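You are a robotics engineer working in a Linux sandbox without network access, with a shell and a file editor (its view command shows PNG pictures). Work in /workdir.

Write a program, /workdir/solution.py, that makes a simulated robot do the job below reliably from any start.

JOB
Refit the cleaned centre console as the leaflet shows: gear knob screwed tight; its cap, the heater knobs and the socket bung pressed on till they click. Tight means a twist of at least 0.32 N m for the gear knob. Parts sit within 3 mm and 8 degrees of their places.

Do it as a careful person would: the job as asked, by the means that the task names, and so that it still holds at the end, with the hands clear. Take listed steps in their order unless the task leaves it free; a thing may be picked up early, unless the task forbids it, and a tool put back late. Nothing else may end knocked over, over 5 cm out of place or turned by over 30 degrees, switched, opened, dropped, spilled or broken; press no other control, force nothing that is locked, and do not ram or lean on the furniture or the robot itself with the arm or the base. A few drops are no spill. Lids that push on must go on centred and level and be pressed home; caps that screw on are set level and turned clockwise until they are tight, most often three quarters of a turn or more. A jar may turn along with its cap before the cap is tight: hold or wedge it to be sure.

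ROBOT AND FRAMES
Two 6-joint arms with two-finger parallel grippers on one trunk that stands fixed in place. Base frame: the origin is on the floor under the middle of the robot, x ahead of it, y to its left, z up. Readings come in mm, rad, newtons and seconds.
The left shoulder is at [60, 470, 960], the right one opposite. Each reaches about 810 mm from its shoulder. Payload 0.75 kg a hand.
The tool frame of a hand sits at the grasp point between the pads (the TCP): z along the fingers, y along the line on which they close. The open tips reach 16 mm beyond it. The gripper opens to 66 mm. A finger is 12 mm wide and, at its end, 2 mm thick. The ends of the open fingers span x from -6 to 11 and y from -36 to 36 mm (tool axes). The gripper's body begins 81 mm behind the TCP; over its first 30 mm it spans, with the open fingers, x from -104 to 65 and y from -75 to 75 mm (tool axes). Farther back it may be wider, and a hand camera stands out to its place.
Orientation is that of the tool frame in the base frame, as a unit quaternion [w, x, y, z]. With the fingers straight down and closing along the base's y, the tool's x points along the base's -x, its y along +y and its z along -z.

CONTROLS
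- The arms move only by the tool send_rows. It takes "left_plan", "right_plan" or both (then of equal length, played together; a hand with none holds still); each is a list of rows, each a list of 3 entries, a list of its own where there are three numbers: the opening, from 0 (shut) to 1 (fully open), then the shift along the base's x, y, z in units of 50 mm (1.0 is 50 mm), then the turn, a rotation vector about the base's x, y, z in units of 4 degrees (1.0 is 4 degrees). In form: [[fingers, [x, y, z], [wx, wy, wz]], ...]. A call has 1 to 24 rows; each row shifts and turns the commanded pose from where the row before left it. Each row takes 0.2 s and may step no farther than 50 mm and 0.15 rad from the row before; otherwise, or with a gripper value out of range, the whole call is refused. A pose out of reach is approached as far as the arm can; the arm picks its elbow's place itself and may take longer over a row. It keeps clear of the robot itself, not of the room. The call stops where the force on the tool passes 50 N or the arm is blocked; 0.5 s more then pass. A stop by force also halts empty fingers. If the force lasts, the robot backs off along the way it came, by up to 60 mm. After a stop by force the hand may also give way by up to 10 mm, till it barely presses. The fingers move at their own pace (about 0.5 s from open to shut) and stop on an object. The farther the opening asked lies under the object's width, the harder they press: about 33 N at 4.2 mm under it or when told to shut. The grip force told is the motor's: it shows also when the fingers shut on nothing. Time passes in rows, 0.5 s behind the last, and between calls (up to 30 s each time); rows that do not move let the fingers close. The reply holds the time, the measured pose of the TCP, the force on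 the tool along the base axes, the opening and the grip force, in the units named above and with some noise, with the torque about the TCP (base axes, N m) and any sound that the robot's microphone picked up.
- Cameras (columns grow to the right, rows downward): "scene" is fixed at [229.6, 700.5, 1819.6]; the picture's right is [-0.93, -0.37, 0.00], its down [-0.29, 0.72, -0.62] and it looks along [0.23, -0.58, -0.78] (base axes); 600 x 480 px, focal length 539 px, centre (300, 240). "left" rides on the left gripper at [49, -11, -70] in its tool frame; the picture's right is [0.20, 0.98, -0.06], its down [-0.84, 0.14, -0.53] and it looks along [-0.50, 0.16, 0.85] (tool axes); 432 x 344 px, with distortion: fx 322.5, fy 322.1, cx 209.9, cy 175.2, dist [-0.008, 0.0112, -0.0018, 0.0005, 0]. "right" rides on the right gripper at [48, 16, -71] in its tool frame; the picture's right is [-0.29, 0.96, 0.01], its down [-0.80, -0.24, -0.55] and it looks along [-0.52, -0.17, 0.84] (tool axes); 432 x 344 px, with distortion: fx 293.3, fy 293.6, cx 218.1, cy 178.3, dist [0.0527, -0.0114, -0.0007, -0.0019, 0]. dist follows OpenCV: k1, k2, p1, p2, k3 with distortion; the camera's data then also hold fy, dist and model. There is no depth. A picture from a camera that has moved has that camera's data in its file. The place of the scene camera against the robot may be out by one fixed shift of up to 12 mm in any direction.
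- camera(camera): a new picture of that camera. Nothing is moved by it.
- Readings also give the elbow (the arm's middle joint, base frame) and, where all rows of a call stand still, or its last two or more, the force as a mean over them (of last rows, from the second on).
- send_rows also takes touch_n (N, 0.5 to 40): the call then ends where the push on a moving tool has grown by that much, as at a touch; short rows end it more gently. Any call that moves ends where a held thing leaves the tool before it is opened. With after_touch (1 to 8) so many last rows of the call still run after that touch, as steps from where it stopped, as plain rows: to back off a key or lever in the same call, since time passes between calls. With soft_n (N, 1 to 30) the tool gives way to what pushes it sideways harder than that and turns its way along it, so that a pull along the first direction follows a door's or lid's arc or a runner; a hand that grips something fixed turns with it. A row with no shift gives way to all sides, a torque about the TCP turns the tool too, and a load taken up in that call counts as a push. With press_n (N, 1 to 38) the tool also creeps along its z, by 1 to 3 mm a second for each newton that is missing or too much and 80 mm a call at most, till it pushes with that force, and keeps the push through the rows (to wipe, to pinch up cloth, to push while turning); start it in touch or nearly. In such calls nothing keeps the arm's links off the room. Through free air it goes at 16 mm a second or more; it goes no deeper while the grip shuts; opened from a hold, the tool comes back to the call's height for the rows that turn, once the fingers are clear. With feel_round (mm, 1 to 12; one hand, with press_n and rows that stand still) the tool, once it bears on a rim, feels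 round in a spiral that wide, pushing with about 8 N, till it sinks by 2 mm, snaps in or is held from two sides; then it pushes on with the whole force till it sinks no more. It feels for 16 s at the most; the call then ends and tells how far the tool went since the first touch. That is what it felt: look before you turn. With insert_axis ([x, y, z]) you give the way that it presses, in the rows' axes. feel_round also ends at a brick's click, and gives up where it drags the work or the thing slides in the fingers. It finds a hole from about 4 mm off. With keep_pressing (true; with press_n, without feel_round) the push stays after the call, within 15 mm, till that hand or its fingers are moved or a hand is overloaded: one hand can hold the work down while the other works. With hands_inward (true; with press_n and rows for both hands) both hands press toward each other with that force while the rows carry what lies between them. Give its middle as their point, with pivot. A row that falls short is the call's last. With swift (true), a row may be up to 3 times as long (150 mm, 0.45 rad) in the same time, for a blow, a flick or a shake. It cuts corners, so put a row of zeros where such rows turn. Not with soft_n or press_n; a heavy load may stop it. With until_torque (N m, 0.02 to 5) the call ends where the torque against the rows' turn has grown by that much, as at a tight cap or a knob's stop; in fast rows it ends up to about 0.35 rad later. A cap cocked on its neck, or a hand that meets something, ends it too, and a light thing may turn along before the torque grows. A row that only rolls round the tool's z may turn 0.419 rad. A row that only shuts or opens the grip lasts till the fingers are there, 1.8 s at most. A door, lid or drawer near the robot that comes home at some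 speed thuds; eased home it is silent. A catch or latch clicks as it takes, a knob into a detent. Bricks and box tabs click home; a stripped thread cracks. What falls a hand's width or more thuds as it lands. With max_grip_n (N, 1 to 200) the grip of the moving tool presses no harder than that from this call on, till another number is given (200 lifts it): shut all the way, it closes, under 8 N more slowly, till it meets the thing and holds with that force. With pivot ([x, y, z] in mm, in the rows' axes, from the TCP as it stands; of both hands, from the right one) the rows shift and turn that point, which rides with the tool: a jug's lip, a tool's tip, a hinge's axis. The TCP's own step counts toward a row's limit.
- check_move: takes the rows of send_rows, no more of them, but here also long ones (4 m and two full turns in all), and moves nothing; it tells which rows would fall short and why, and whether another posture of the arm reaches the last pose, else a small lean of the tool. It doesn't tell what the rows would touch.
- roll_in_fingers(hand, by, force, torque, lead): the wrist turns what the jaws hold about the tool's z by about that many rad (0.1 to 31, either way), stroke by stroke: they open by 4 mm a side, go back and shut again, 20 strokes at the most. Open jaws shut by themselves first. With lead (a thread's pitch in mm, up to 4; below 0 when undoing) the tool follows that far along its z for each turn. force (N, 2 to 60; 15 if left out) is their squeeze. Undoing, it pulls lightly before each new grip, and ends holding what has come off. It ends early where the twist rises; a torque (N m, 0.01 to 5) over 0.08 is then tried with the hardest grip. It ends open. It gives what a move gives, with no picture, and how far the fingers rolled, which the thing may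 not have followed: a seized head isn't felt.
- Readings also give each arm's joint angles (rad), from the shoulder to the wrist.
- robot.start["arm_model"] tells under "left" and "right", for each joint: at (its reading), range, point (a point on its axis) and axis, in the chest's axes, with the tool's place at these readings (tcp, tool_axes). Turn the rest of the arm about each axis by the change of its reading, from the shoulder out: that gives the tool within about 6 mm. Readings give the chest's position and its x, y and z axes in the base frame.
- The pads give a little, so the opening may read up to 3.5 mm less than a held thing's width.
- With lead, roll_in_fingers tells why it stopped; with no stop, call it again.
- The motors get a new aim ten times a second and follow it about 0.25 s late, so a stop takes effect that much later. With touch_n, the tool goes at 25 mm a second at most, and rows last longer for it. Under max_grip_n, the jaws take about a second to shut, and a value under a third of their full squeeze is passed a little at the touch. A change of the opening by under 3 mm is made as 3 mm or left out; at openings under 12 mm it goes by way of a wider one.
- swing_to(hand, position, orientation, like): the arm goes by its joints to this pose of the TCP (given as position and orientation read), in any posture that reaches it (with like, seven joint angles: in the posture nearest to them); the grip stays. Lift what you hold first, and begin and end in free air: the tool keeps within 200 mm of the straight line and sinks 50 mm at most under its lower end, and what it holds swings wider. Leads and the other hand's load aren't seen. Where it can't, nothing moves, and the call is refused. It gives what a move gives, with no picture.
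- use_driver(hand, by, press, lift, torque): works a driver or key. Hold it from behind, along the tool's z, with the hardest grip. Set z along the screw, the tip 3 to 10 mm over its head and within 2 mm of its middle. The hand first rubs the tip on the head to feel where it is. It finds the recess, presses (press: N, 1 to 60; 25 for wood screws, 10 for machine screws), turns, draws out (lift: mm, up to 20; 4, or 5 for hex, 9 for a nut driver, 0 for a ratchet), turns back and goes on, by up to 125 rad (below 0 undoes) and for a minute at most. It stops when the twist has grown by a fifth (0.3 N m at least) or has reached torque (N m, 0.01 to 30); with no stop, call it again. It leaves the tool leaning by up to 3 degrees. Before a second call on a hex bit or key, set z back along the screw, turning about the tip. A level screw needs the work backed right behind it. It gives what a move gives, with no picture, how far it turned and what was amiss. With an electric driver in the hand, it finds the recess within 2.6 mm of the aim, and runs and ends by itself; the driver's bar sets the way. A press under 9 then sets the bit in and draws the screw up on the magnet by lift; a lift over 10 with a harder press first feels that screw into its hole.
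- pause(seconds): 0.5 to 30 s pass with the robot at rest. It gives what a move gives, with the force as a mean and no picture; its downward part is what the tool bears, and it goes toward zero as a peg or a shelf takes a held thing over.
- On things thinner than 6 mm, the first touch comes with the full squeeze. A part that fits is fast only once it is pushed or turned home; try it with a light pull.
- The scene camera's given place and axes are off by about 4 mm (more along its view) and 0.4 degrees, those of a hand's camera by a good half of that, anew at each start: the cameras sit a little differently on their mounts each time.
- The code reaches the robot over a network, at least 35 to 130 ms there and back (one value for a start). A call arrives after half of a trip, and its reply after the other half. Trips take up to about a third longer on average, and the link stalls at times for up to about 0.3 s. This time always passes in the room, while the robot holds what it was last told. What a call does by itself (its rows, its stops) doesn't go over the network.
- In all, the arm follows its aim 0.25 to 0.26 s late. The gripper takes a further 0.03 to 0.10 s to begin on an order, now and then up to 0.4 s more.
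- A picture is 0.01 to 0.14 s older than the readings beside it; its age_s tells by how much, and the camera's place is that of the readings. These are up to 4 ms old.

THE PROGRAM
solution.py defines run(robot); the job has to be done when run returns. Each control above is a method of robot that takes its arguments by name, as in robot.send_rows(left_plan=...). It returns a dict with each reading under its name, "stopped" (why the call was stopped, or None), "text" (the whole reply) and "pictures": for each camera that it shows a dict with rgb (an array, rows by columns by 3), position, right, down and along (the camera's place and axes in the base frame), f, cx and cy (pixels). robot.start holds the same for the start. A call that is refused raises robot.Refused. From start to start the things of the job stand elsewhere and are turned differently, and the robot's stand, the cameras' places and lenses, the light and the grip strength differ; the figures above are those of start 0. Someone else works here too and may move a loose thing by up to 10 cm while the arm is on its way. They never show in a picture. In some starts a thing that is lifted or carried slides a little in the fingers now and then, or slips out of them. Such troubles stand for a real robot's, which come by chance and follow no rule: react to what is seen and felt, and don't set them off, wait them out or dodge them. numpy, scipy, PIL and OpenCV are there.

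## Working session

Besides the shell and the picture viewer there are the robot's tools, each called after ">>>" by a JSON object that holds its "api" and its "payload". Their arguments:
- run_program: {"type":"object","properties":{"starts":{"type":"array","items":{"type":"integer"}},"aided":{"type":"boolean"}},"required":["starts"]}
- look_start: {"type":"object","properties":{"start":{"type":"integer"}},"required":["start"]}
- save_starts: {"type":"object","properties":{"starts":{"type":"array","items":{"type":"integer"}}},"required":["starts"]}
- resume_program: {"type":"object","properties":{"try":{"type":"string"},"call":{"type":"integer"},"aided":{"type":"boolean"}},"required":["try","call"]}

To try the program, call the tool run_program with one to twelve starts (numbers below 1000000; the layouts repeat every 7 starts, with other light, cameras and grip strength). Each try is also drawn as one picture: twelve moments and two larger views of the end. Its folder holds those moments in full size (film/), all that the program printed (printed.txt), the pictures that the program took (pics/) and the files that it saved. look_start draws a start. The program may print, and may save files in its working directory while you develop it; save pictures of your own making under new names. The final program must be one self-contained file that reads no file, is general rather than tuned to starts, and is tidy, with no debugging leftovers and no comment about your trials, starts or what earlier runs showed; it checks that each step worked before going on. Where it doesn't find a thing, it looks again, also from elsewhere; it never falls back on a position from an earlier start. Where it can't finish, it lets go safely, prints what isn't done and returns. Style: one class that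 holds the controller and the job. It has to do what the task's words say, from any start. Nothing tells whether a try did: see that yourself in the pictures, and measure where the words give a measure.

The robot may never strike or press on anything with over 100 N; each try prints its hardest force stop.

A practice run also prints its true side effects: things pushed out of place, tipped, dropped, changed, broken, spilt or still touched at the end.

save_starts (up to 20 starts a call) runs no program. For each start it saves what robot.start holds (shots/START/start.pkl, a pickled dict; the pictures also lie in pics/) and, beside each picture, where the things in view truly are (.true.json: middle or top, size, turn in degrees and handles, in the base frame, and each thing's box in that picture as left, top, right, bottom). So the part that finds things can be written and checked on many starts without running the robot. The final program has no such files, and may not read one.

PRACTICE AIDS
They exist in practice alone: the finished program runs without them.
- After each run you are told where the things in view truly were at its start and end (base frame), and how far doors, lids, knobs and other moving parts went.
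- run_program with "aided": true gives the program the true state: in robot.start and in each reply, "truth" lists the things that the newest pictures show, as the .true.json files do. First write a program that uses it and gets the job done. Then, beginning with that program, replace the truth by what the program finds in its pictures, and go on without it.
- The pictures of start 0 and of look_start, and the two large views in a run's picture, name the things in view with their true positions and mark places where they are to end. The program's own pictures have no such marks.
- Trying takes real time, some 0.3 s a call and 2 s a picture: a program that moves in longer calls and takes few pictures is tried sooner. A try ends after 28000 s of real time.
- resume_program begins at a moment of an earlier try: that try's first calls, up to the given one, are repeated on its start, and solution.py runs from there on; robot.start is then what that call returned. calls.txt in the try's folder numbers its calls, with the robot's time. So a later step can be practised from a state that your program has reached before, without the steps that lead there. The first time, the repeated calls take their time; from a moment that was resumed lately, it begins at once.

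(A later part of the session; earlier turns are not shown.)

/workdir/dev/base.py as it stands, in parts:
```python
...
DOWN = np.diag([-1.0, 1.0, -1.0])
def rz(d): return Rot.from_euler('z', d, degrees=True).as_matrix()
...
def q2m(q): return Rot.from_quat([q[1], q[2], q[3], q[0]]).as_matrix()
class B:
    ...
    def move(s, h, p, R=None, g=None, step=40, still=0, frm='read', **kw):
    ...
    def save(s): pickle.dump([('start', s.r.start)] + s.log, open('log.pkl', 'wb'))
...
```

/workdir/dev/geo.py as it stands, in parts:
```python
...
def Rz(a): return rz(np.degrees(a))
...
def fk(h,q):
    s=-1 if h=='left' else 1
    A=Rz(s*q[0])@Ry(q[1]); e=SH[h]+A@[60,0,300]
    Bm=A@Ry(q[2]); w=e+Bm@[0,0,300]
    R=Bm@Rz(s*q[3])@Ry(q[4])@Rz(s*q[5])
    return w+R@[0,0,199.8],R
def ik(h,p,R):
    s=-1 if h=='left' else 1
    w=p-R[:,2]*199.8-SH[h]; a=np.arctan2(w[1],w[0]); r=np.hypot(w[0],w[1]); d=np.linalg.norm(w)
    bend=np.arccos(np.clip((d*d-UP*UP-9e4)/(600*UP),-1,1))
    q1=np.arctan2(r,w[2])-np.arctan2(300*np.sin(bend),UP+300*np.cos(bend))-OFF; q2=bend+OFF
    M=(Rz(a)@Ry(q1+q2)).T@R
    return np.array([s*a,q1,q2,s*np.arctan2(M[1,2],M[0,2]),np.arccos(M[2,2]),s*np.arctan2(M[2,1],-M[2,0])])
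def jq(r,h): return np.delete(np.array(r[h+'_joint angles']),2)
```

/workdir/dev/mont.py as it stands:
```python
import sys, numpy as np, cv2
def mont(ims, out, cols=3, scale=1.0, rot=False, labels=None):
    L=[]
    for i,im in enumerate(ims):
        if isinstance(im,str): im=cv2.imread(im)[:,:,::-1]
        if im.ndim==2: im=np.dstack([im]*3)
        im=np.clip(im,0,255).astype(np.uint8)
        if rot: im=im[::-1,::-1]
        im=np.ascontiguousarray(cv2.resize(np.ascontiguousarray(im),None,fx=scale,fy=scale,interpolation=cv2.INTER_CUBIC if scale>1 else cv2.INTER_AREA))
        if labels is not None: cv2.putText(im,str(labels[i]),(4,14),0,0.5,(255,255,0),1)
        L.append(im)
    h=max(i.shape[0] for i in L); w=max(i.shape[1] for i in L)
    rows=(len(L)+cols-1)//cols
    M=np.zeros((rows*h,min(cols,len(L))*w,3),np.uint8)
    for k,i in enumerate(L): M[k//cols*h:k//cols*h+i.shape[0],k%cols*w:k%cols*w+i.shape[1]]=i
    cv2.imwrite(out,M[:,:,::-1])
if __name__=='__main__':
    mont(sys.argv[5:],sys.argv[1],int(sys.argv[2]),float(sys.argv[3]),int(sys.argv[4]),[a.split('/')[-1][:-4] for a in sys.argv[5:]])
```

```bash
cd /workdir; cat > tmp/a.py <<'EOF'
import sys; sys.path.insert(0,'dev')
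from geo import *
L=pickle.load(open('runs/005_start1/log.pkl','rb'))
for h in ('left',):
    M=[(t,r) for t,r in L if t[0]=='move' and t[1]==h]
    q0=jq(M[-44][1],h)
    for t,r in M[-44:-1]:
        print(np.round((ik(h,t[2],t[3])-jq(r,h))*1000).astype(int), np.round((jq(r,h)-q0)*1000).astype(int), r[h+'_force'])
for s in range(6):
  L=pickle.load(open(f'runs/005_start{s}/log.pkl','rb'))
  for h in ('left','right'):
    M=[(t,r) for t,r in L if t[0]=='move' and t[1]==h]
    E=np.array([(ik(h,t[2],t[3])-jq(r,h))*1000 for t,r in M[-43:-1]])
    up=E[-4:].mean(0); dn=E[22:26].mean(0)
    st=L[0][1]; p0=np.array(st[h+'_position']); R0=q2m(st[h+'_orientation'])
    print(s,h,'half',abs(up-dn).round(1)/2,'mid',(up+dn).round(1)/2,'start',(ik(h,p0,DOWN)-jq(st,h))*1000)
EOF
python3 tmp/a.py
```

```text
[  7 -17  -9 -26   5   3] [0 0 0 0 0 0] [14.2, -12.7, -0.3]
[  9 -14 -16 -22   4   9] [ 0  0  2  0  5 -2] [-1.5, 0.9, -3.2]
[ 11  -9 -10 -22  -4  13] [ 0 -2 -9  4 17 -2] [-6.8, 6.5, -4.1]
[ 13  -6 -12 -18  -2  17] [  0  -2 -12   4  19  -2] [-6.9, 6.6, -2.9]
[ 12  -3  -8 -15  -8   7] [  3  -2 -21   5  29  12] [-10.3, 8.8, -3.9]
[ 12   0 -11 -18  -3   8] [  5  -2 -23  12  28  15] [-11.3, 9.6, -2.7]
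[ 11   1  -6 -18  -9   8] [  8   0 -33  16  38  19] [-13.5, 11.3, -2.1]
[ 11  -5   9 -17 -17   9] [ 10   9 -53  19  50  22] [-14.1, 11.9, -3.4]
[  9  -5   7 -19 -15   8] [ 14  12 -56  25  52  27] [-13.4, 11.7, -3.6]
[ 11  -2   4 -16 -13  10] [ 14  12 -58  26  54  29] [-11.6, 11.0, -1.4]
[ 12  -5   6 -19 -14  10] [ 15  18 -65  33  59  33] [-14.6, 12.3, -2.8]
[ 10  -9  14 -23 -16   6] [ 15  19 -68  33  57  33] [2.6, -2.2, 1.8]
[  8 -12  14 -24 -13   2] [ 15  19 -63  30  50  33] [7.8, -5.7, 2.9]
[  6 -15  12 -24 -14   4] [ 15  19 -56  26  47  27] [5.9, -5.6, 1.8]
[  4 -18  12 -21  -9   1] [ 15  19 -51  19  38  26] [9.7, -9.7, 1.5]
[  2 -21  13 -25 -11  -3] [ 15  19 -47  19  36  26] [12.0, -10.6, 2.3]
[  1 -24  11 -21 -12   4] [ 14  19 -40  11  33  15] [14.2, -12.7, 0.7]
[  3 -27   8 -25  -9   3] [ 10  19 -32  11  26  12] [9.8, -8.8, -1.4]
[  1 -27   9 -23  -9   1] [ 10  16 -28   5  22  10] [15.3, -13.9, 1.3]
[  2 -30  12 -27 -10   1] [  7  16 -26   5  19   6] [14.3, -12.9, 0.6]
[  4 -28   9 -28  -7   0] [  3  11 -18   2  12   3] [15.6, -13.7, 0.3]
[  2 -27  12 -21 -11  -4] [  3   7 -16  -9  12   3] [16.3, -13.2, 1.0]
[  0 -28  15 -25 -15  -5] [  3   5 -14  -9  12   0] [14.6, -13.3, 0.5]
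[ -2 -24   6 -24  -8   0] [  3  -2   0 -14   1  -9] [15.4, -13.5, 1.0]
[  3 -27  11 -28 -12   1] [ -4  -2   0 -14   1 -14] [13.3, -10.9, -0.9]
[  3 -27  11 -29  -9   1] [ -6  -5   5 -17  -6 -18] [15.7, -13.1, 0.8]
[  1 -28  13 -22 -13  -1] [ -6  -7   8 -28  -6 -20] [15.8, -13.0, 1.2]
[  3 -22   4 -22  -6   3] [ -6 -10  12 -24  -9 -20] [15.6, -13.3, 1.4]
[  5 -19  -3 -18  -2   7] [ -6 -10  14 -24  -9 -20] [3.3, -3.5, -1.8]
[  7 -16  -2 -21  -8   7] [ -6 -10   8 -17   1 -16] [-5.5, 4.6, -3.3]
[  9 -13  -6 -18  -6   6] [ -6 -10   7 -16   3 -11] [-4.0, 4.0, -3.7]
[ 11 -10   3 -21 -13  10] [ -6 -10  -7  -9  14 -11] [-11.2, 8.9, -2.6]
[ 13  -7   2 -17 -10  12] [ -6 -10 -11  -9  15  -9] [-1.0, 0.6, -0.2]
[ 11  -5   9 -19 -17  13] [ -2  -9 -23  -3  26  -6] [-8.3, 7.6, -1.1]
[ 13  -2   4 -16  -4  15] [ -2  -9 -23  -2  17  -4] [4.9, -2.6, 4.2]
[ 15   1  -3 -21  -9  17] [ -2  -9 -21   7  26  -2] [-12.8, 11.0, -2.4]
[ 15   4  -8 -21  -5  11] [  0  -9 -21  11  26   8] [-13.4, 11.9, -2.4]
[ 12   3  -8 -18  -4  10] [  5  -5 -26  12  29  13] [-13.3, 12.3, -2.9]
[ 12   3  -6 -16  -6  10] [  7  -2 -33  14  35  17] [-9.5, 7.6, -0.8]
[ 11   2  -2 -19  -7   7] [ 10   2 -42  21  40  24] [-13.8, 12.5, -3.6]
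[ 13   3  -7 -20  -5   9] [ 10   4 -42  26  42  26] [-10.5, 9.4, -1.9]
[ 10   3  -8 -18  -2  10] [ 15   7 -46  28  43  29] [-13.0, 11.0, -1.7]
[ 10   4 -12 -18   2   9] [ 17   9 -47  32  43  34] [-10.0, 8.5, -1.2]
0 left half [ 6.4  12.75  4.6   3.9   2.1   6.6 ] mid [ -2.85 -10.7  -13.4   14.6    5.75  -4.35] start [ -1.54 -21.09  24.33   2.   -31.64  -0.54]
0 right half [ 4.9  13.85  7.1   3.5   2.35  4.6 ] mid [  5.4  -16.8    3.6  -18.    -8.75   6.65] start [ -1.07 -18.69  23.55   0.   -27.27   5.93]
1 left half [ 4.9  14.75  8.75  3.5   3.75  4.25] mid [  5.65 -11.9    1.   -22.25  -6.5    4.5 ] start [  0.13 -17.61  28.25  -0.   -33.05   5.13]
1 right half [ 3.15 13.9   9.4   4.5   2.9   3.4 ] mid [  5.65  -8.3  -11.6  -14.     3.35   4.85] start [ -0.47 -17.24  22.89   0.   -30.06   6.53]
2 left half [ 3.9  15.15  7.85  4.25  4.75  4.35] mid [  8.4  -12.45  -1.25 -21.25 -11.45   9.4 ] start [ -1.12 -18.94  25.22  -0.   -29.68   2.88]
2 right half [ 5.25 14.75 10.1   3.15  2.75  5.85] mid [ 11.   -10.05  -4.5  -20.1  -10.45  11.15] start [  0.83 -21.27  30.15  -2.   -33.29   5.83]
3 left half [ 6.1  13.75  8.    3.25  2.    5.5 ] mid [  6.9   -0.45 -21.85 -18.25   1.15  10.25] start [  1.51 -21.93  31.7   -2.   -34.18   2.51]
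3 right half [ 4.1  16.15 10.5   4.25  3.4   4.35] mid [  7.65  -9.05 -12.85 -16.75   2.3    9.65] start [  0.2  -16.62  21.72   0.   -26.51   4.2 ]
4 left half [ 4.   15.9  11.25  3.75  5.75  4.75] mid [  6.5  -14.65  -3.   -17.25  -3.35  10.5 ] start [  0.25 -17.26  20.59  -0.   -25.74   4.25]
4 right half [ 4.4  13.4   5.25  3.25  0.5   2.25] mid [  8.4  -15.65   4.5  -22.25 -15.1    9.5 ] start [ -0.14 -18.21  25.77   0.   -29.96   5.86]
5 left half [ 5.25 14.9   7.    4.6   1.9   4.5 ] mid [  6.5  -20.95  13.2  -15.65  -8.35   7.25] start [  1.19 -16.68  22.52  -2.   -28.24   3.19]
5 right half [ 5.9  12.15  5.75  3.75  2.5   4.85] mid [  5.15 -24.2   23.45 -21.   -20.     1.65] start [  0.21 -17.04  25.3   -3.   -30.67   9.21]
```

```bash
cd /workdir; cat >> dev/geo.py <<'EOF'
def jac(h,q):
    p,R=fk(h,q); J=np.zeros((6,6))
    for i in range(6):
        p2,R2=fk(h,q+1e-6*np.eye(6)[i]); J[:3,i]=(p2-p)/1e-6/1000; J[3:,i]=Rot.from_matrix(R2@R.T).as_rotvec()/1e-6
    return J
def tau(r,h): return jac(h,jq(r,h)).T@np.r_[r[h+'_force'],r[h+'_ft_torque']]
EOF
cat > tmp/a.py <<'EOF'
import sys; sys.path.insert(0,'dev')
from geo import *
L=pickle.load(open('runs/005_start1/log.pkl','rb'))
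for h in ('left',):
    M=[(t,r) for t,r in L if t[0]=='move' and t[1]==h]
    q0=jq(M[-44][1],h); A=Rz(-q0[0]); p0=M[-44][1][h+'_position']
    for t,r in M[-44:-1]:
        print(r['clock'],np.round((ik(h,t[2],t[3])-jq(r,h))*1000).astype(int), -tau(r,h), (np.array(r[h+'_position'])-p0)@A)
EOF
python3 tmp/a.py | sed 's/  */ /g'
```

```text
101.8 [ 7 -17 -9 -26 5 3] [-0.38 0.63 4.21 -0.29 3.84 -0.09] [0. 0. 0.]
102.5 [ 9 -14 -16 -22 4 9] [-0.1 -1.66 -1.2 -0.05 -0.2 -0.03] [-1.26 0.14 0. ]
103.3 [ 11 -9 -10 -22 -4 13] [ 0.37 -2.43 -3.16 0.26 -1.74 0.02] [-1.28 -0.64 3.3 ]
104.2 [ 13 -6 -12 -18 -2 17] [ 0.33 -1.77 -2.82 0.3 -1.76 0.07] [-0.94 -0.75 4.5 ]
105.0 [ 12 -3 -8 -15 -8 7] [ 0.02 -2.4 -3.95 0.22 -2.55 0.11] [-0.86 -3.25 7.2 ]
105.7 [ 12 0 -11 -18 -3 8] [ 0.01 -2.05 -4.14 0.18 -3.08 0.07] [-0.22 -5.81 7.6 ]
106.5 [ 11 1 -6 -18 -9 8] [-0.06 -1.52 -4.25 0.16 -3.37 0.05] [-0.1 -7.89 10.1 ]
107.3 [ 11 -5 9 -17 -17 9] [-0.12 -2.21 -4.74 0.18 -3.51 0.12] [ 0.98 -9.71 10.8 ]
108.1 [ 9 -5 7 -19 -15 8] [ 0.01 -2.35 -4.69 0.23 -3.42 0.09] [ 1.47 -12.26 10.2 ]
108.9 [ 11 -2 4 -16 -13 10] [ 0.37 -1.14 -3.7 0.31 -3.11 0.08] [ 1.4 -12.96 10.2 ]
109.6 [ 12 -5 6 -19 -14 10] [-0.19 -1.98 -4.72 0.15 -3.69 0.08] [ 1.57 -15.26 10.6 ]
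110.5 [ 10 -9 14 -23 -16 6] [-0. 0.95 1.12 -0.07 0.54 0.01] [ 2.61 -15.45 10.7 ]
111.3 [ 8 -12 14 -24 -13 2] [ 0.42 1.75 2.77 0. 1.79 -0.01] [ 2.63 -14.67 8.8 ]
112.1 [ 6 -15 12 -24 -14 4] [-0.18 1.21 2.23 -0.23 1.58 -0.04] [ 2.13 -14.04 6.7 ]
112.8 [ 4 -18 12 -21 -9 1] [-0.52 1.2 3.28 -0.35 2.63 -0.07] [ 2.72 -12.54 4.9 ]
113.6 [ 2 -21 13 -25 -11 -3] [-0.07 1.7 4.01 -0.2 3.07 -0.09] [ 2.4 -12.29 4.1 ]
114.5 [ 1 -24 11 -21 -12 4] [-0.19 0.96 4.21 -0.23 3.66 -0.1 ] [ 1.73 -10.01 1.5 ]
115.3 [ 3 -27 8 -25 -9 3] [-0.14 -0.12 2.6 -0.13 2.75 -0.1 ] [ 1.12 -8.45 -0.6 ]
116.1 [ 1 -27 9 -23 -9 1] [-0.38 1.4 4.81 -0.29 3.99 -0.09] [ 1.53 -6.72 -0.3 ]
116.8 [ 2 -30 12 -27 -10 1] [-0.31 0.97 4.3 -0.28 3.71 -0.12] [ 1.46 -5.36 -0.8 ]
117.6 [ 4 -28 9 -28 -7 0] [-0.26 0.86 4.56 -0.22 4.01 -0.11] [ 1.39 -2.86 0.2 ]
118.4 [ 2 -27 12 -21 -11 -4] [ 0.11 1.25 4.84 -0.1 4.08 -0.08] [ 0.69 -0.86 0.9 ]
119.2 [ 0 -28 15 -25 -15 -5] [-0.48 0.97 4.46 -0.32 3.88 -0.11] [ 0.7 -0.08 1.4 ]
120.0 [ -2 -24 6 -24 -8 0] [-0.31 1.22 4.76 -0.31 3.97 -0.11] [0.33 1.03 1. ]
120.7 [ 3 -27 11 -28 -12 1] [-0. 0.18 3.58 -0.18 3.44 -0.11] [-0.08 3.78 1. ]
121.5 [ 3 -27 11 -29 -9 1] [-0.14 1.09 4.69 -0.24 3.95 -0.12] [0.41 5.58 1. ]
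122.3 [ 1 -28 13 -22 -13 -1] [-0.17 1.31 4.83 -0.17 3.96 -0.06] [-0.29 8.21 1.7 ]
123.2 [ 3 -22 4 -22 -6 3] [-0.38 1.41 4.9 -0.07 3.96 -0.03] [-0.65 7.54 1.4 ]
123.9 [ 5 -19 -3 -18 -2 7] [-0.37 -0.69 0.64 -0.05 1.05 -0.01] [-0.79 7.56 1.4 ]
124.7 [ 7 -16 -2 -21 -8 7] [-0.04 -1.94 -2.48 0.15 -1.32 0.14] [-1.89 6.05 3.1 ]
125.5 [ 9 -13 -6 -18 -6 6] [ 0.23 -2.15 -2.3 0.21 -1.06 0.11] [-1.43 5.64 3.7 ]
126.3 [ 11 -10 3 -21 -13 10] [-0.09 -1.73 -3.78 0.08 -2.72 0.07] [-0.68 4.06 8.4 ]
127.0 [ 13 -7 2 -17 -10 12] [-0.16 -0.21 -0.38 0.05 -0.3 0.08] [-0.56 3.9 8.9 ]
128.0 [ 11 -5 9 -19 -17 13] [ 0.25 -0.98 -2.81 0.26 -2.32 0.12] [ 0.22 1.33 11.2 ]
128.8 [ 13 -2 4 -16 -4 15] [0.49 2.29 2.29 0.29 0.95 0.09] [ 1.77 1.15 11.2 ]
129.6 [ 15 1 -3 -21 -9 17] [ 0.17 -1.62 -4.19 0.25 -3.21 0.06] [ 0.17 -1.02 11.1 ]
130.3 [ 15 4 -8 -21 -5 11] [ 0.25 -1.68 -4.44 0.29 -3.45 0.12] [-0.11 -2.26 11. ]
131.2 [ 12 3 -8 -18 -4 10] [ 0.44 -2.02 -4.67 0.35 -3.53 0.08] [-0.04 -5.4 11.1 ]
132.0 [ 12 3 -6 -16 -6 10] [-0.2 -0.86 -2.92 0.1 -2.51 0.05] [ 0.42 -7.09 11.2 ]
132.8 [ 11 2 -2 -19 -7 7] [ 0.25 -2.38 -4.92 0.32 -3.62 0.1 ] [ 0.93 -10.14 11.3 ]
133.6 [ 13 3 -7 -20 -5 9] [ 0.13 -1.48 -3.6 0.24 -2.85 0.07] [ 0.74 -11.82 10.9 ]
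134.3 [ 10 3 -8 -18 -2 10] [-0.16 -1.31 -4. 0.16 -3.28 0.1 ] [ 1.08 -14.49 10.4 ]
135.1 [ 10 4 -12 -18 2 9] [-0.17 -1.04 -3.13 0.16 -2.61 0.11] [ 1.08 -15.77 10. ]
```

```bash
cd /workdir; cat dev/base.py > solution.py; cat >> solution.py <<'EOF'
def run(robot):
    b = B(robot)
    import io, contextlib
    h = 'left'
    with contextlib.redirect_stdout(io.StringIO()):
        p = np.array([480, 330, 950.]); b.move(h, p, DOWN)
        p = np.array([560, 330, 900.]); b.move(h, p, DOWN)
        b.log.append((('mark','z'),None))
        for i in range(30): p = p + [0, 0, -0.3]; b.move(h, p)
        q = ik(h, *b.cmd[h])
        for j in (0, 4, 5):
            q = q + 0.05 * np.eye(6)[j]; b.move(h, *fk(h, q))
            b.log.append((('mark',j),None))
            for i in range(24):
                q = q + 0.001 * np.eye(6)[j]; b.move(h, *fk(h, q))
    for d in (10, 30, 40, 50, 50.3, 50.6, 51):
        print(robot.check_move(left_plan=[[1, [d/50, 0, 0], [0, 0, 0]], [1, [2, 0, 0], [0, 0, 0]]])['text'][:300])
    b.save()
EOF
cat > tmp/a.py <<'EOF'
import sys; sys.path.insert(0,'dev')
from geo import *
L=pickle.load(open(sys.argv[1]+'/log.pkl','rb')); h='left'
seg=[]
for t,r in L[1:]:
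    if t[0]=='mark': seg.append([])
    elif seg: seg[-1].append((t,r))
for S in seg:
    Q=np.array([jq(r,h) for t,r in S]); P=np.array([r[h+'_position'] for t,r in S]); F=np.array([r[h+'_force'] for t,r in S])
    print(np.round((Q-Q[0]).T*1000).astype(int)); print((P-P[0]).T); print(F.T[0].round().astype(int))
EOF
```

```text
(no output)
```

>>> {"api": "run_program", "payload": {"starts": [1]}}

```text
start 1: the program ran to its end; ended at 86 s after 114 calls; force stops 0; side effects: none; picture: runs/006_start1/film.png
truly, at the start (base frame, mm): centre console middle [504.0, -127.0, 789.0], turned -76.0 degrees; red switch middle [351.0, 226.0, 743.0], turned -100.0 degrees; blue switch middle [277.0, 12.0, 743.0], turned -88.0 degrees; yellow switch middle [360.0, 342.0, 743.0], turned -91.0 degrees; orange switch middle [253.0, 59.0, 743.0], turned -126.0 degrees; green switch middle [316.0, 84.0, 743.0], turned -124.0 degrees; white switch middle [307.0, 281.0, 743.0], turned -97.0 degrees; cup liner middle [373.0, -375.0, 754.0], turned -84.0 degrees; cup liner middle [423.0, -473.0, 754.0], turned -51.0 degrees; coin holder middle [608.0, -531.0, 744.0], turned -64.0 degrees; gear gaiter middle [548.0, -406.0, 757.0], turned -70.0 degrees; gaiter collar middle [599.0, 325.0, 735.0], turned -51.0 degrees; gear knob middle [723.0, -258.0, 753.0], turned -103.0 degrees; knob cap middle [722.0, -393.0, 738.0], turned -93.0 degrees; heater knob middle [429.0, 133.0, 740.0], turned -87.0 degrees; heater knob middle [446.0, 207.0, 740.0], turned -114.0 degrees
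truly, at the end (base frame, mm): centre console middle [504.0, -127.0, 789.0], turned -76.0 degrees; red switch middle [351.0, 226.0, 743.0], turned -100.0 degrees; blue switch middle [277.0, 12.0, 743.0], turned -88.0 degrees; yellow switch middle [360.0, 342.0, 743.0], turned -91.0 degrees; orange switch middle [253.0, 59.0, 743.0], turned -126.0 degrees; green switch middle [316.0, 84.0, 743.0], turned -124.0 degrees; white switch middle [307.0, 281.0, 743.0], turned -97.0 degrees; cup liner middle [373.0, -375.0, 754.0], turned -84.0 degrees; cup liner middle [423.0, -473.0, 754.0], turned -51.0 degrees; coin holder middle [608.0, -531.0, 744.0], turned -64.0 degrees; gear gaiter middle [548.0, -406.0, 757.0], turned -70.0 degrees; gaiter collar middle [599.0, 325.0, 735.0], turned -51.0 degrees; gear knob middle [723.0, -258.0, 753.0], turned -103.0 degrees; knob cap middle [722.0, -393.0, 738.0], turned -93.0 degrees; heater knob middle [429.0, 133.0, 740.0], turned -87.0 degrees; heater knob middle [446.0, 207.0, 740.0], turned -114.0 degrees
left hand would fall short: row 2 (row 2: the arm is stretched; short by 30.0 mm and 0.0 rad; no clear posture reaches the last pose from here; it does with the tool turned by [0.0, -0.524, 0.0] rad about the base axes)
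left hand would fall short: row 2 (row 2: the arm is stretched; short by 53.0 mm and 0.0 rad; no clear posture reaches the last pose from here; it does with the tool turned by [0.0, -0.524, 0.0] rad about the base axes)
left hand would fall short: row 2 (row 2: the arm is stretched; short by 63.0 mm and 0.0 rad; no clear posture reaches the last pose from here)
left hand would fall short: row 2 (row 2: the arm is stretched; short by 74.0 mm and 0.0 rad; no clear posture reaches the last pose from here)
left hand would fall short: row 2 (row 2: the arm is stretched; short by 71.0 mm and 0.0 rad; no clear posture reaches the last pose from here)
left hand would fall short: row 2 (row 2: the arm is stretched; short by 71.0 mm and 0.0 rad; no clear posture reaches the last pose from here)
left hand would fall short: row 2 (row 2: the arm is stretched; short by 71.0 mm and 0.0 rad; no clear posture reaches the last pose from here)
```

```bash
cd /workdir; python3 tmp/a.py $(ls -d runs/*_start1 | tail -1) | sed 's/  */ /g'
```

```text
[[ 0 0 0 0 0 0 0 -2 -4 -4 -4 -4 -4 -4 -4 -4 -4 -4 -4 -4 -4 -4 -4 -4 -4 -4 -4 -4 -4 -4 40]
 [ 0 0 0 0 0 0 0 1 1 1 1 1 1 1 3 3 3 3 3 3 3 3 3 3 5 5 5 5 5 5 5]
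 [ 0 0 0 0 0 0 0 -1 -1 -1 -1 -1 0 0 0 -1 -1 6 7 7 7 7 7 7 7 7 9 11 11 11 13]
 [ 0 0 0 0 0 0 0 0 0 0 0 0 0 0 0 0 0 0 2 2 2 2 2 2 2 2 2 2 2 2 5]
 [ 0 -3 -3 -3 -5 -5 -5 -7 -7 -7 -10 -10 -12 -12 -14 -15 -15 -21 -21 -21 -21 -22 -22 -22 -22 -24 -26 -28 -28 -28 -31]
 [ 0 0 0 -2 -2 -2 -2 -4 -4 -4 -4 -4 -4 -4 -4 -4 -4 -4 -4 -4 -4 -4 -4 -4 -4 -4 -4 -4 -4 -4 -4]]
[[ 0. 0.4 0.4 0.4 0.5 0.5 0.5 1.6 1.8 1.8 2.3 2.3 2.4 2.4 2.8 2.9 2.9 2.3 2.2 2.2 2. 2.3 2.4 2.4 2.4 2.4 2.3 2.3 2.3 2.3 -4.4]
 [ 0. -0.3 -0.3 -0.3 -0.3 -0.3 -0.3 0.4 0.6 0.6 0.3 0.3 0.3 0.3 -0.1 -0.1 -0.1 0.2 0.2 0.2 0.3 0.3 0.3 0.3 0.1 0.1 0.3 0.2 0.2 0.2 -21.7]
 [ 0. 0. 0. 0. -0.2 -0.2 -0.2 -0.3 -0.3 -0.3 -0.4 -0.4 -0.6 -0.6 -1.2 -1.2 -1.2 -3.1 -3.4 -3.4 -3.9 -3.9 -3.9 -3.9 -4.7 -5.2 -5.2 -5.9 -5.9 -5.9 -6.1]]
[-14 -4 -4 -11 -8 -8 -8 0 0 0 2 2 -2 -2 -1 2 3 3 3 3 -3 -1 3 3 -4 4 4 4 2 2 2]
[[ 0 0 0 0 1 1 1 5 5 5 8 8 8 8 12 15 15 15 17 17 17 19 19 19 19]
 [ 0 0 0 0 0 0 0 0 0 0 0 0 0 0 0 0 0 0 0 0 0 0 0 0 0]
 [ 0 0 0 3 3 3 3 5 5 5 5 5 5 5 5 7 7 7 7 7 7 7 7 7 7]
 [ 0 -2 -2 -2 -2 -2 -2 -2 -2 -2 -2 -2 -2 -2 -3 -3 -3 -3 -5 -5 -5 -5 -5 -5 -3]
 [ 0 0 -2 -4 -4 -4 -4 -5 -5 -5 -5 -5 -5 -5 -5 -5 -5 -5 -4 -4 -4 -4 -4 -4 49]
 [ 0 0 -2 0 0 0 0 0 0 0 0 0 0 0 0 0 0 0 0 0 0 0 0 0 0]]
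[[ 0. 0.2 0.2 -0.3 -0.6 -0.5 -0.4 -1.1 -1.1 -1.1 -1.5 -1.6 -1.7 -1.9 -2.3 -3. -3.1 -3.1 -4.4 -4.4 -4.1 -4. -4. -4. -14.3]
 [ 0. 0. 0.1 0.1 -0.8 -1.2 -1.2 -2.3 -2.3 -2.3 -3.5 -3.6 -3.9 -4.1 -5.4 -6.8 -6.8 -6.8 -7.6 -7.6 -7.7 -8.6 -8.6 -8.6 -5.6]
 [ 0. 0. 0. -1. -1.1 -1.1 -1.1 -1.7 -1.7 -1.7 -1.7 -1.7 -1.7 -1.7 -1.8 -2. -2. -2. -2.1 -2.1 -2.1 -2.3 -2.3 -2.3 -1.9]]
[ 1 4 3 5 0 2 2 5 -1 -1 4 4 5 5 5 2 0 0 -4 -5 4 -1 0 -1 -6]
[[ 0 0 0 0 0 0 0 0 0 0 0 0 0 0 0 0 0 0 0 0 0 0 0 0 1]
 [ 0 0 0 0 0 0 0 0 0 0 0 0 0 0 0 0 0 0 0 0 0 0 0 0 0]
 [ 0 0 0 0 0 0 0 0 0 0 0 0 5 5 5 5 5 5 5 5 5 5 5 5 5]
 [ 0 0 0 0 0 0 0 0 0 0 0 0 0 0 0 0 0 -2 -2 -2 -2 -2 -2 -2 -2]
 [ 0 -2 -2 9 9 9 9 9 9 9 9 9 5 7 7 9 9 12 12 12 12 12 28 30 30]
 [ 0 0 0 0 0 0 0 0 0 0 0 0 0 0 0 0 0 0 0 0 0 0 0 0 45]]
[[ 0. 0.8 0.8 -1.4 -1.4 -1.4 -1.4 -1.4 -1.4 -1.3 -1.2 -1.2 -2.2 -2.5 -2.5 -2.7 -2.7 -3.3 -3.3 -3.3 -3.3 -3.3 -6.3 -6.7 -6.7]
 [ 0. -0.3 -0.3 0.6 0.6 0.6 0.6 0.6 0.6 0.6 0.6 0.6 1.1 1.3 1.3 1.4 1.4 1.3 1.3 1.3 1.3 1.3 2.2 2.3 2.1]
 [ 0. 0. 0. -0.1 -0.1 -0.1 -0.1 -0.1 -0.1 -0.1 -0.1 -0.1 -1.4 -1.4 -1.4 -1.3 -1.3 -1.3 -1.3 -1.3 -1.3 -1.3 -1. -0.9 -0.7]]
[ -3 6 4 -9 -9 -10 -5 -4 -4 3 4 3 1 -3 -2 -1 0 4 3 4 3 6 -11 -11 -14]
[[ 0 0 0 0 0 0 0 0 0 0 0 0 0 0 0 0 0 0 0 0 0 0 0 0]
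 [ 0 0 0 0 0 0 0 0 0 0 0 0 0 0 0 0 0 0 0 0 0 0 0 0]
 [ 0 0 0 0 -2 -2 -2 0 0 -2 -2 -2 -2 -2 -2 -2 -2 -2 -2 -2 0 -2 -2 -2]
 [ 0 0 0 0 0 2 0 0 0 2 2 2 2 2 2 2 2 2 2 2 2 2 2 0]
 [ 0 0 0 0 0 -2 -2 -2 -2 -5 -7 -9 -9 -9 -9 -9 -2 -2 -2 -2 -2 -4 -4 -7]
 [ 0 0 0 0 0 2 4 4 4 9 9 9 9 9 9 9 18 18 18 18 18 18 18 27]]
[[ 0. 0. 0. 0. 0. 0.3 0.6 0.6 0.6 1. 1.2 1.7 1.7 1.7 1.7 1.7 0.4 0.4 0.4 0.4 0.4 0.6 0.6 1.6]
 [ 0. 0. 0. 0. 0. -0.3 0.1 0.1 0.1 -0.7 -0.9 -1. -1. -1. -1. -1. -0.5 -0.5 -0.5 -0.5 -0.5 -0.5 -0.5 -0.4]
 [ 0. 0. 0. 0. 0. -0.1 -0.1 -0.1 -0.1 -0.2 -0.2 -0.4 -0.4 -0.4 -0.4 -0.4 -0.2 -0.2 -0.2 -0.2 -0.3 -0.3 -0.3 -0.4]]
[-14 -13 -13 -13 -10 -7 -10 -13 -12 -2 -2 -3 -3 -3 -2 -3 -11 -10 -10 -10 -14 -4 -5 -2]
```

```bash
cd /workdir; cat dev/base.py > solution.py; cat >> solution.py <<'EOF'
def run(robot):
    b = B(robot)
    import io, contextlib
    h = 'left'
    with contextlib.redirect_stdout(io.StringIO()):
      for amp in (0.35, 1.0):
        p = np.array([480, 330, 990.]); b.move(h, p, DOWN)
        p = np.array([560, 330, 950.]); b.move(h, p, DOWN)
        p = np.array([560, 330, 900.]); b.move(h, p, DOWN)
        b.log.append((('mark','z'),None))
        for i in range(20): p = p + [0, 0, -0.3]; b.move(h, p, DOWN @ rz(amp * (-1) ** i))
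        q = ik(h, p, DOWN)
        for j in (0, 4, 2):
            q = q + 0.05 * np.eye(6)[j]; b.move(h, *fk(h, q))
            b.log.append((('mark',j),None))
            for i in range(16):
                q = q + 0.001 * np.eye(6)[j]; p, R = fk(h, q); b.move(h, p, R @ rz(amp * (-1) ** i))
    b.save()
EOF
```

```text
(no output)
```

>>> {"api": "run_program", "payload": {"starts": [1], "aided": true}}

```text
start 1: the program ran to its end; ended at 120 s after 148 calls; force stops 0; side effects: none; picture: runs/007_start1/film.png
truly, at the start (base frame, mm): centre console middle [504.0, -127.0, 789.0], turned -76.0 degrees; red switch middle [351.0, 226.0, 743.0], turned -100.0 degrees; blue switch middle [277.0, 12.0, 743.0], turned -88.0 degrees; yellow switch middle [360.0, 342.0, 743.0], turned -91.0 degrees; orange switch middle [253.0, 59.0, 743.0], turned -126.0 degrees; green switch middle [316.0, 84.0, 743.0], turned -124.0 degrees; white switch middle [307.0, 281.0, 743.0], turned -97.0 degrees; cup liner middle [373.0, -375.0, 754.0], turned -84.0 degrees; cup liner middle [423.0, -473.0, 754.0], turned -51.0 degrees; coin holder middle [608.0, -531.0, 744.0], turned -64.0 degrees; gear gaiter middle [548.0, -406.0, 757.0], turned -70.0 degrees; gaiter collar middle [599.0, 325.0, 735.0], turned -51.0 degrees; gear knob middle [723.0, -258.0, 753.0], turned -103.0 degrees; knob cap middle [722.0, -393.0, 738.0], turned -93.0 degrees; heater knob middle [429.0, 133.0, 740.0], turned -87.0 degrees; heater knob middle [446.0, 207.0, 740.0], turned -114.0 degrees
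truly, at the end (base frame, mm): centre console middle [504.0, -127.0, 789.0], turned -76.0 degrees; red switch middle [351.0, 226.0, 743.0], turned -100.0 degrees; blue switch middle [277.0, 12.0, 743.0], turned -88.0 degrees; yellow switch middle [360.0, 342.0, 743.0], turned -91.0 degrees; orange switch middle [253.0, 59.0, 743.0], turned -126.0 degrees; green switch middle [316.0, 84.0, 743.0], turned -124.0 degrees; white switch middle [307.0, 281.0, 743.0], turned -97.0 degrees; cup liner middle [373.0, -375.0, 754.0], turned -84.0 degrees; cup liner middle [423.0, -473.0, 754.0], turned -51.0 degrees; coin holder middle [608.0, -531.0, 744.0], turned -64.0 degrees; gear gaiter middle [548.0, -406.0, 757.0], turned -70.0 degrees; gaiter collar middle [599.0, 325.0, 735.0], turned -51.0 degrees; gear knob middle [723.0, -258.0, 753.0], turned -103.0 degrees; knob cap middle [722.0, -393.0, 738.0], turned -93.0 degrees; heater knob middle [429.0, 133.0, 740.0], turned -87.0 degrees; heater knob middle [446.0, 207.0, 740.0], turned -114.0 degrees
```

```bash
cd /workdir; python3 tmp/a.py $(ls -d runs/*_start1 | tail -1) | sed 's/  */ /g' | grep -v '\.'
```

```text
[[ 0 0 0 0 0 0 0 0 -4 -4 -4 -4 -4 -4 -4 -4 -4 -4 -4 -4 40]
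 [ 0 0 0 0 0 0 0 0 0 0 0 0 0 0 0 0 0 0 0 0 0]
 [ 0 7 9 9 9 9 11 12 11 12 21 21 21 21 21 21 23 23 26 26 26]
 [ 0 3 3 2 2 0 0 0 3 3 2 2 0 3 2 2 0 0 3 3 0]
 [ 0 -4 1 -4 1 0 -6 1 1 -4 -11 -11 -11 -13 -14 -18 -13 -14 -21 -18 -21]
 [ 0 3 -6 -4 -4 -4 -4 -4 -9 -7 -7 -4 -4 -4 -2 -2 -6 -2 -6 -7 -4]]
[ 5 8 -8 7 -8 2 8 -8 2 7 9 -3 -2 0 7 8 0 8 6 1 6]
[[ 0 0 0 0 0 2 2 4 6 6 6 6 6 13 13 13 13]
 [ 0 0 0 0 0 0 0 0 0 0 0 0 0 0 0 0 0]
 [ 0 0 0 0 0 4 6 6 7 7 7 7 7 6 6 4 4]
 [ 0 2 0 3 0 2 2 2 0 3 3 2 3 0 2 3 0]
 [ 0 -4 -5 0 -2 -7 2 -5 -9 -5 -4 -2 2 -2 0 0 44]
 [ 0 0 0 0 2 2 2 2 2 0 -1 2 -7 2 0 0 0]]
[ -2 6 4 -1 3 9 -6 7 -2 -6 -3 -8 -7 -2 -12 -13 2]
[[ 0 0 0 0 0 0 0 0 0 0 0 0 0 0 0 0 0]
 [ 0 0 0 0 0 0 0 0 0 0 0 0 0 0 0 0 2]
 [ 0 3 3 3 3 3 3 3 3 2 0 0 5 5 5 3 42]
 [ 0 2 0 2 0 2 2 0 2 0 3 0 2 0 3 0 0]
 [ 0 -1 -1 -1 0 2 2 4 4 18 13 13 7 7 19 14 14]
 [ 0 0 0 0 0 2 2 4 2 2 -1 0 -1 0 -5 4 0]]
[ 3 9 0 4 1 3 2 0 2 -11 0 2 10 0 -10 4 8]
[[ 0 0 0 0 0 0 0 0 0 0 0 0 0 1 0 0 -4 -54 -54]
 [ 0 0 0 0 0 0 0 0 0 0 0 0 0 0 0 0 -340 -59 -14]
 [ 0 0 2 2 2 10 10 14 14 14 14 14 21 21 21 21 197 -140 -66]
 [ 0 0 2 2 0 2 2 2 0 0 2 -2 0 0 2 0 0 2 2]
 [ 0 1 1 5 6 0 10 -2 5 6 6 5 -4 -4 5 1 36 90 -41]
 [ 0 2 -1 0 0 0 0 -1 -3 2 -1 -1 -3 6 0 -1 49 9 7]]
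[ 7 8 8 7 0 9 -8 9 0 -3 2 6 10 5 -5 6 12 -13 1]
[[ 0 0 0 0 0 0 0 0 0 0 -4 -4 -4 -4 -4 -4 -4 -4 -4 -4 41]
 [ 0 2 2 2 2 4 4 4 4 4 4 4 4 4 4 4 4 4 4 4 4]
 [ 0 2 2 2 2 0 5 5 5 5 5 10 12 14 14 16 17 19 19 19 21]
 [ 0 0 0 0 0 0 0 -2 -2 -2 -2 -2 -2 -2 -2 -2 3 3 3 3 1]
 [ 0 5 5 7 5 3 0 0 0 0 -4 -11 -13 -13 -13 -16 -20 -20 -20 -20 -25]
 [ 0 24 2 21 3 21 -2 21 3 21 0 23 -4 23 -2 24 -7 21 -5 23 16]]
[ 3 -8 -4 -2 -3 2 -3 0 -2 -1 0 4 4 -3 -3 5 4 5 4 -3 2]
[[ 0 0 0 0 0 0 4 4 6 6 6 7 7 7 11 11 11]
 [ 0 0 0 0 0 0 0 0 0 2 2 2 2 2 2 2 2]
 [ 0 0 0 0 0 0 0 0 0 -2 -4 -4 -2 -4 -4 -4 -4]
 [ 0 -1 0 -1 0 0 -3 -1 -3 0 -1 -1 -1 0 -1 0 -1]
 [ 0 0 -3 -3 -7 -1 -1 -5 -7 0 -1 -7 -3 -5 -1 -1 37]
 [ 0 17 -2 17 -9 19 -2 14 1 15 -2 21 -2 14 0 15 12]]
[-13 -10 -2 -4 -3 -11 -6 -3 -1 -13 -3 5 -4 4 -1 -2 4]
[[ 0 1 1 1 1 1 1 1 1 1 1 1 1 1 1 1 1]
 [ 0 0 0 0 0 0 0 0 0 0 0 0 0 0 0 0 2]
 [ 0 0 0 2 2 2 2 2 4 5 5 4 4 7 7 7 47]
 [ 0 0 2 2 2 3 3 2 3 3 0 2 3 0 0 0 0]
 [ 0 3 3 3 8 14 10 7 8 12 17 12 15 19 21 21 19]
 [ 0 28 -2 23 -4 17 0 24 -5 17 0 23 -2 23 -4 19 17]]
[ 6 5 7 6 2 -7 1 6 6 -2 -7 6 4 -4 -5 -5 8]
[[ 0 0 0 0 0 0 0 0 0 0 0 0 0 0 0 0]
 [ 0 0 0 0 0 0 0 0 0 0 0 0 0 0 0 0]
 [ 0 3 3 3 7 14 14 17 17 19 19 22 26 26 29 29]
 [ 0 0 0 0 0 0 0 0 0 -2 -2 -2 -2 -2 -2 0]
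 [ 0 1 0 0 0 -6 -6 -7 -7 -9 -9 -9 -9 -9 -9 -7]
 [ 0 32 9 28 5 30 7 30 11 28 9 33 7 30 9 32]]
[ 2 -1 1 0 -1 8 7 10 6 11 5 10 11 10 11 6]
```

```bash
cd /workdir; cat dev/base.py > solution.py; cat >> solution.py <<'EOF'
def run(robot):
    b = B(robot)
    import io, contextlib
    h = 'left'
    with contextlib.redirect_stdout(io.StringIO()):
        p = np.array([480, 330, 990.]); b.move(h, p, DOWN)
        p = np.array([560, 330, 950.]); b.move(h, p, DOWN)
        b.log.append((('mark','z'),None))
        for i in range(14): b.move(h, p, DOWN @ rz((-1) ** i))
        b.log.append((('mark','z'),None))
        for i in range(14): b.move(h, p + [0, 10 * (-1) ** i, 0], DOWN)
        b.log.append((('mark','z'),None))
        for i in range(12): b.move(h, p - [0, 0, 4 * i], DOWN)
        p = np.array([560, 330, 900.]); r1 = b.move(h, p, DOWN, soft_n=30)
        b.log.append((('mark','z'),None))
        for i in range(20): p = p + [0, 0, -0.3]; b.move(h, p, DOWN, soft_n=30)
        q = ik(h, p, DOWN)
        for j in (0, 4):
            q = q + 0.05 * np.eye(6)[j]; b.move(h, *fk(h, q), soft_n=30)
            b.log.append((('mark',j),None))
            for i in range(16):
                q = q + 0.001 * np.eye(6)[j]; p, R = fk(h, q); b.move(h, p, R, soft_n=30)
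    print(r1['text'][-300:])
    b.save()
EOF
```

```text
(no output)
```

>>> {"api": "run_program", "payload": {"starts": [1], "aided": true}}

```text
start 1: the program ran to its end; ended at 77 s after 97 calls; force stops 0; side effects: none; picture: runs/008_start1/film.png
truly, at the start (base frame, mm): centre console middle [504.0, -127.0, 789.0], turned -76.0 degrees; red switch middle [351.0, 226.0, 743.0], turned -100.0 degrees; blue switch middle [277.0, 12.0, 743.0], turned -88.0 degrees; yellow switch middle [360.0, 342.0, 743.0], turned -91.0 degrees; orange switch middle [253.0, 59.0, 743.0], turned -126.0 degrees; green switch middle [316.0, 84.0, 743.0], turned -124.0 degrees; white switch middle [307.0, 281.0, 743.0], turned -97.0 degrees; cup liner middle [373.0, -375.0, 754.0], turned -84.0 degrees; cup liner middle [423.0, -473.0, 754.0], turned -51.0 degrees; coin holder middle [608.0, -531.0, 744.0], turned -64.0 degrees; gear gaiter middle [548.0, -406.0, 757.0], turned -70.0 degrees; gaiter collar middle [599.0, 325.0, 735.0], turned -51.0 degrees; gear knob middle [723.0, -258.0, 753.0], turned -103.0 degrees; knob cap middle [722.0, -393.0, 738.0], turned -93.0 degrees; heater knob middle [429.0, 133.0, 740.0], turned -87.0 degrees; heater knob middle [446.0, 207.0, 740.0], turned -114.0 degrees
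truly, at the end (base frame, mm): centre console middle [504.0, -127.0, 789.0], turned -76.0 degrees; red switch middle [351.0, 226.0, 743.0], turned -100.0 degrees; blue switch middle [277.0, 12.0, 743.0], turned -88.0 degrees; yellow switch middle [360.0, 342.0, 743.0], turned -91.0 degrees; orange switch middle [253.0, 59.0, 743.0], turned -126.0 degrees; green switch middle [316.0, 84.0, 743.0], turned -124.0 degrees; white switch middle [307.0, 281.0, 743.0], turned -97.0 degrees; cup liner middle [373.0, -375.0, 754.0], turned -84.0 degrees; cup liner middle [423.0, -473.0, 754.0], turned -51.0 degrees; coin holder middle [608.0, -531.0, 744.0], turned -64.0 degrees; gear gaiter middle [548.0, -406.0, 757.0], turned -70.0 degrees; gaiter collar middle [599.0, 325.0, 735.0], turned -51.0 degrees; gear knob middle [723.0, -258.0, 753.0], turned -103.0 degrees; knob cap middle [722.0, -393.0, 738.0], turned -93.0 degrees; heater knob middle [429.0, 133.0, 740.0], turned -87.0 degrees; heater knob middle [446.0, 207.0, 740.0], turned -114.0 degrees
_gap: 65.9
right_grip_force: 0.0
right_joint angles: [0.737, 0.236, 0.0, 1.412, -0.002, 1.518, 0.73]
right_elbow: [155.0, -384.2, 1238.2]
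left joints allow a turn about the tool's z of: [3.316, -2.793]
chest position: [-0.1, 0.1, 960.1]
chest axes: [[1.0, 0.0, 0.0], [0.0, 1.0, 0.0], [0.0, 0.0, 1.0]]
```

```bash
cd /workdir; python3 tmp/a.py $(ls -d runs/*_start1 | tail -1) | sed 's/  */ /g'
```

```text
[[ 0 0 0 0 0 0 0 0 0 0 -2 -2 -2 -2]
 [ 0 0 0 0 0 0 2 2 2 2 2 2 2 2]
 [ 0 0 0 0 0 0 0 0 0 0 0 4 4 4]
 [ 0 -2 -2 -2 -2 0 -2 -2 -2 -4 1 0 -2 -2]
 [ 0 -3 0 -5 -1 -5 -1 2 2 -3 2 -7 -5 -8]
 [ 0 26 1 27 3 22 0 24 0 24 -4 22 0 24]]
[[ 0. 0.5 -0.4 0.8 -0.1 0.6 0.5 -0.3 0. 0.5 -0.4 0.6 0.3 1.1]
 [ 0. 0.1 0.2 0. 0.2 0.1 0.4 0.9 0.9 0.7 0.6 0.9 1.1 1.2]
 [ 0. -0.8 -0.8 -0.7 -0.7 -0.8 -1.2 -1.1 -1.1 -1.5 -1.8 -2.6 -2.6 -2.6]]
[-8 -4 -7 4 -8 -5 1 -8 -1 7 0 4 5 9]
[[ 0 31 -2 33 0 33 -6 27 -6 26 -6 27 -6 27]
 [ 0 3 5 3 5 3 5 3 3 2 2 2 2 2]
 [ 0 -14 0 -12 12 -10 9 -12 18 -10 2 -7 14 0]
 [ 0 -2 -2 -2 -2 0 2 2 2 2 2 2 2 2]
 [ 0 13 4 11 -1 9 -3 7 -6 11 2 7 -6 4]
 [ 0 26 0 29 1 27 -4 22 -6 21 -6 22 -6 22]]
[[ 0. -3.8 -0.7 -4.2 -2.5 -4.1 -0.7 -3.2 -2.2 -3.3 -0.2 -4.2 -1.2 -4.8]
 [ 0. -14.9 1.4 -16.2 0.8 -16.6 3. -14.3 3.2 -13.1 2.5 -14. 3.1 -14.3]
 [ 0. 2.2 -2.8 1.2 -6.7 1.1 -5.8 1. -7.7 2.4 -1.8 1. -5.9 -1.4]]
[ 9 -16 13 -12 16 -14 15 -15 17 -14 12 -14 16 -12]
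[[ 0 -2 -2 -2 -2 -2 -2 -2 -2 -2 -2 -2 -2]
 [ 0 0 0 0 1 1 1 1 5 7 8 12 15]
 [ 0 9 12 23 39 44 56 67 72 82 93 98 112]
 [ 0 0 0 0 0 0 0 0 0 0 0 0 0]
 [ 0 -12 -19 -33 -47 -57 -68 -82 -92 -106 -116 -127 -143]
 [ 0 -1 -1 -1 -3 -3 -3 -3 -3 -3 -3 -3 -3]]
[[ 0. 0.8 1.1 2. 1.3 1.6 1.1 1.1 1.9 1.8 1.4 1.6 1.2]
 [ 0. -0.1 -0.3 -0.4 -0.1 0. 0. -0.1 -0.3 -0.3 -0.2 0. 0. ]
 [ 0. -2.8 -3.9 -7.1 -11.8 -13.8 -17.2 -20.4 -24. -27.8 -31.7 -35.7 -41. ]]
[11 10 7 5 6 4 4 3 2 1 2 1 1]
[[ 0 0 0 0 0 0 0 0 0 0 0 0 0 0 0 0 0 0 0 0 47]
 [ 0 0 0 0 2 2 2 2 2 2 2 2 2 4 4 4 4 4 4 4 9]
 [ 0 0 0 0 0 0 0 5 5 5 5 5 5 5 5 5 12 12 12 12 14]
 [ 0 0 0 0 0 0 0 0 0 0 0 0 0 0 0 0 0 0 0 0 0]
 [ 0 0 0 0 -4 -4 -4 -7 -7 -7 -9 -9 -9 -11 -11 -11 -16 -16 -16 -18 -14]
 [ 0 0 0 0 0 0 0 0 0 0 0 0 0 0 0 0 0 0 0 0 0]]
[[ 0. 0. 0.2 0.2 0.6 0.6 0.6 -0.1 -0.1 -0.1 0.1 0.1 0.1 0.5 0.6 0.6 -0.5 -0.5 -0.5 -0.1 -8.6]
 [ 0. 0. -0.1 -0.1 -0.3 -0.3 -0.3 -0.1 -0.1 -0.1 -0.1 -0.1 -0.1 -0.3 -0.3 -0.3 0. 0. 0. -0.1 -22.8]
 [ 0. 0. -0.2 -0.2 -0.9 -0.9 -0.9 -2.6 -2.7 -2.7 -2.7 -2.7 -2.7 -3.7 -3.7 -3.7 -5.5 -5.6 -5.6 -5.6 -8.6]]
[ 0 0 1 0 2 2 2 3 2 2 2 1 1 0 2 2 3 2 3 0 -6]
[[ 0 0 0 0 0 0 4 4 4 6 7 9 9 11 11 11 13]
 [ 0 0 0 0 0 0 0 0 0 0 0 0 0 0 0 0 0]
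 [ 0 0 0 0 0 0 1 1 1 1 1 1 1 1 1 1 1]
 [ 0 0 0 0 0 0 -2 -2 -2 -2 -2 -2 -2 -2 1 1 0]
 [ 0 0 -2 -2 -2 -2 -2 -2 -2 -2 0 2 2 2 2 2 44]
 [ 0 0 0 0 0 0 0 0 0 0 0 0 0 0 -2 -2 -2]]
[[ 0. 0.1 0.3 0.3 0.2 0.2 -0.6 -0.6 -0.6 -1.4 -1.7 -1.9 -1.9 -2.4 -2.3 -2.4 -11. ]
 [ 0. 0. -0.1 -0.1 -0.1 -0.1 -1.5 -1.5 -1.5 -2.7 -2.6 -3.7 -3.7 -4.9 -5.4 -5.5 -2.7]
 [ 0. 0. 0. 0. 0. 0. -0.4 -0.4 -0.4 -0.4 -0.4 -0.4 -0.4 -0.5 -0.4 -0.4 -0.5]]
[ 1 2 4 3 0 0 6 5 5 -3 -2 -1 -1 0 0 0 6]
[[ 0 0 0 0 0 0 0 0 0 0 0 0 0 0 0 0]
 [ 0 0 0 0 0 0 0 0 0 0 0 0 0 0 0 0]
 [ 0 0 0 5 7 7 7 7 7 7 7 7 7 7 7 7]
 [ 0 0 0 0 -2 -2 -2 -2 -2 -2 -2 -2 -4 -4 -4 -4]
 [ 0 0 0 0 7 7 7 7 7 7 7 7 12 14 14 12]
 [ 0 0 0 0 0 0 0 0 0 0 0 0 0 0 2 2]]
[[ 0. 0. 0. -1.5 -3.2 -3.2 -3.2 -3.2 -3.2 -3.2 -3. -3. -4.5 -4.5 -4.5 -4.3]
 [ 0. 0. 0. 0.5 1. 1. 0.9 0.9 0.9 0.9 0.8 0.8 1.6 1.6 1.6 1.5]
 [ 0. 0. 0. -2. -2.3 -2.3 -2.3 -2.3 -2.3 -2.3 -2.3 -2.4 -2.2 -2.2 -2.2 -2.2]]
[ 5 6 6 7 -5 -6 0 1 0 1 8 8 -5 -4 -1 8]
```

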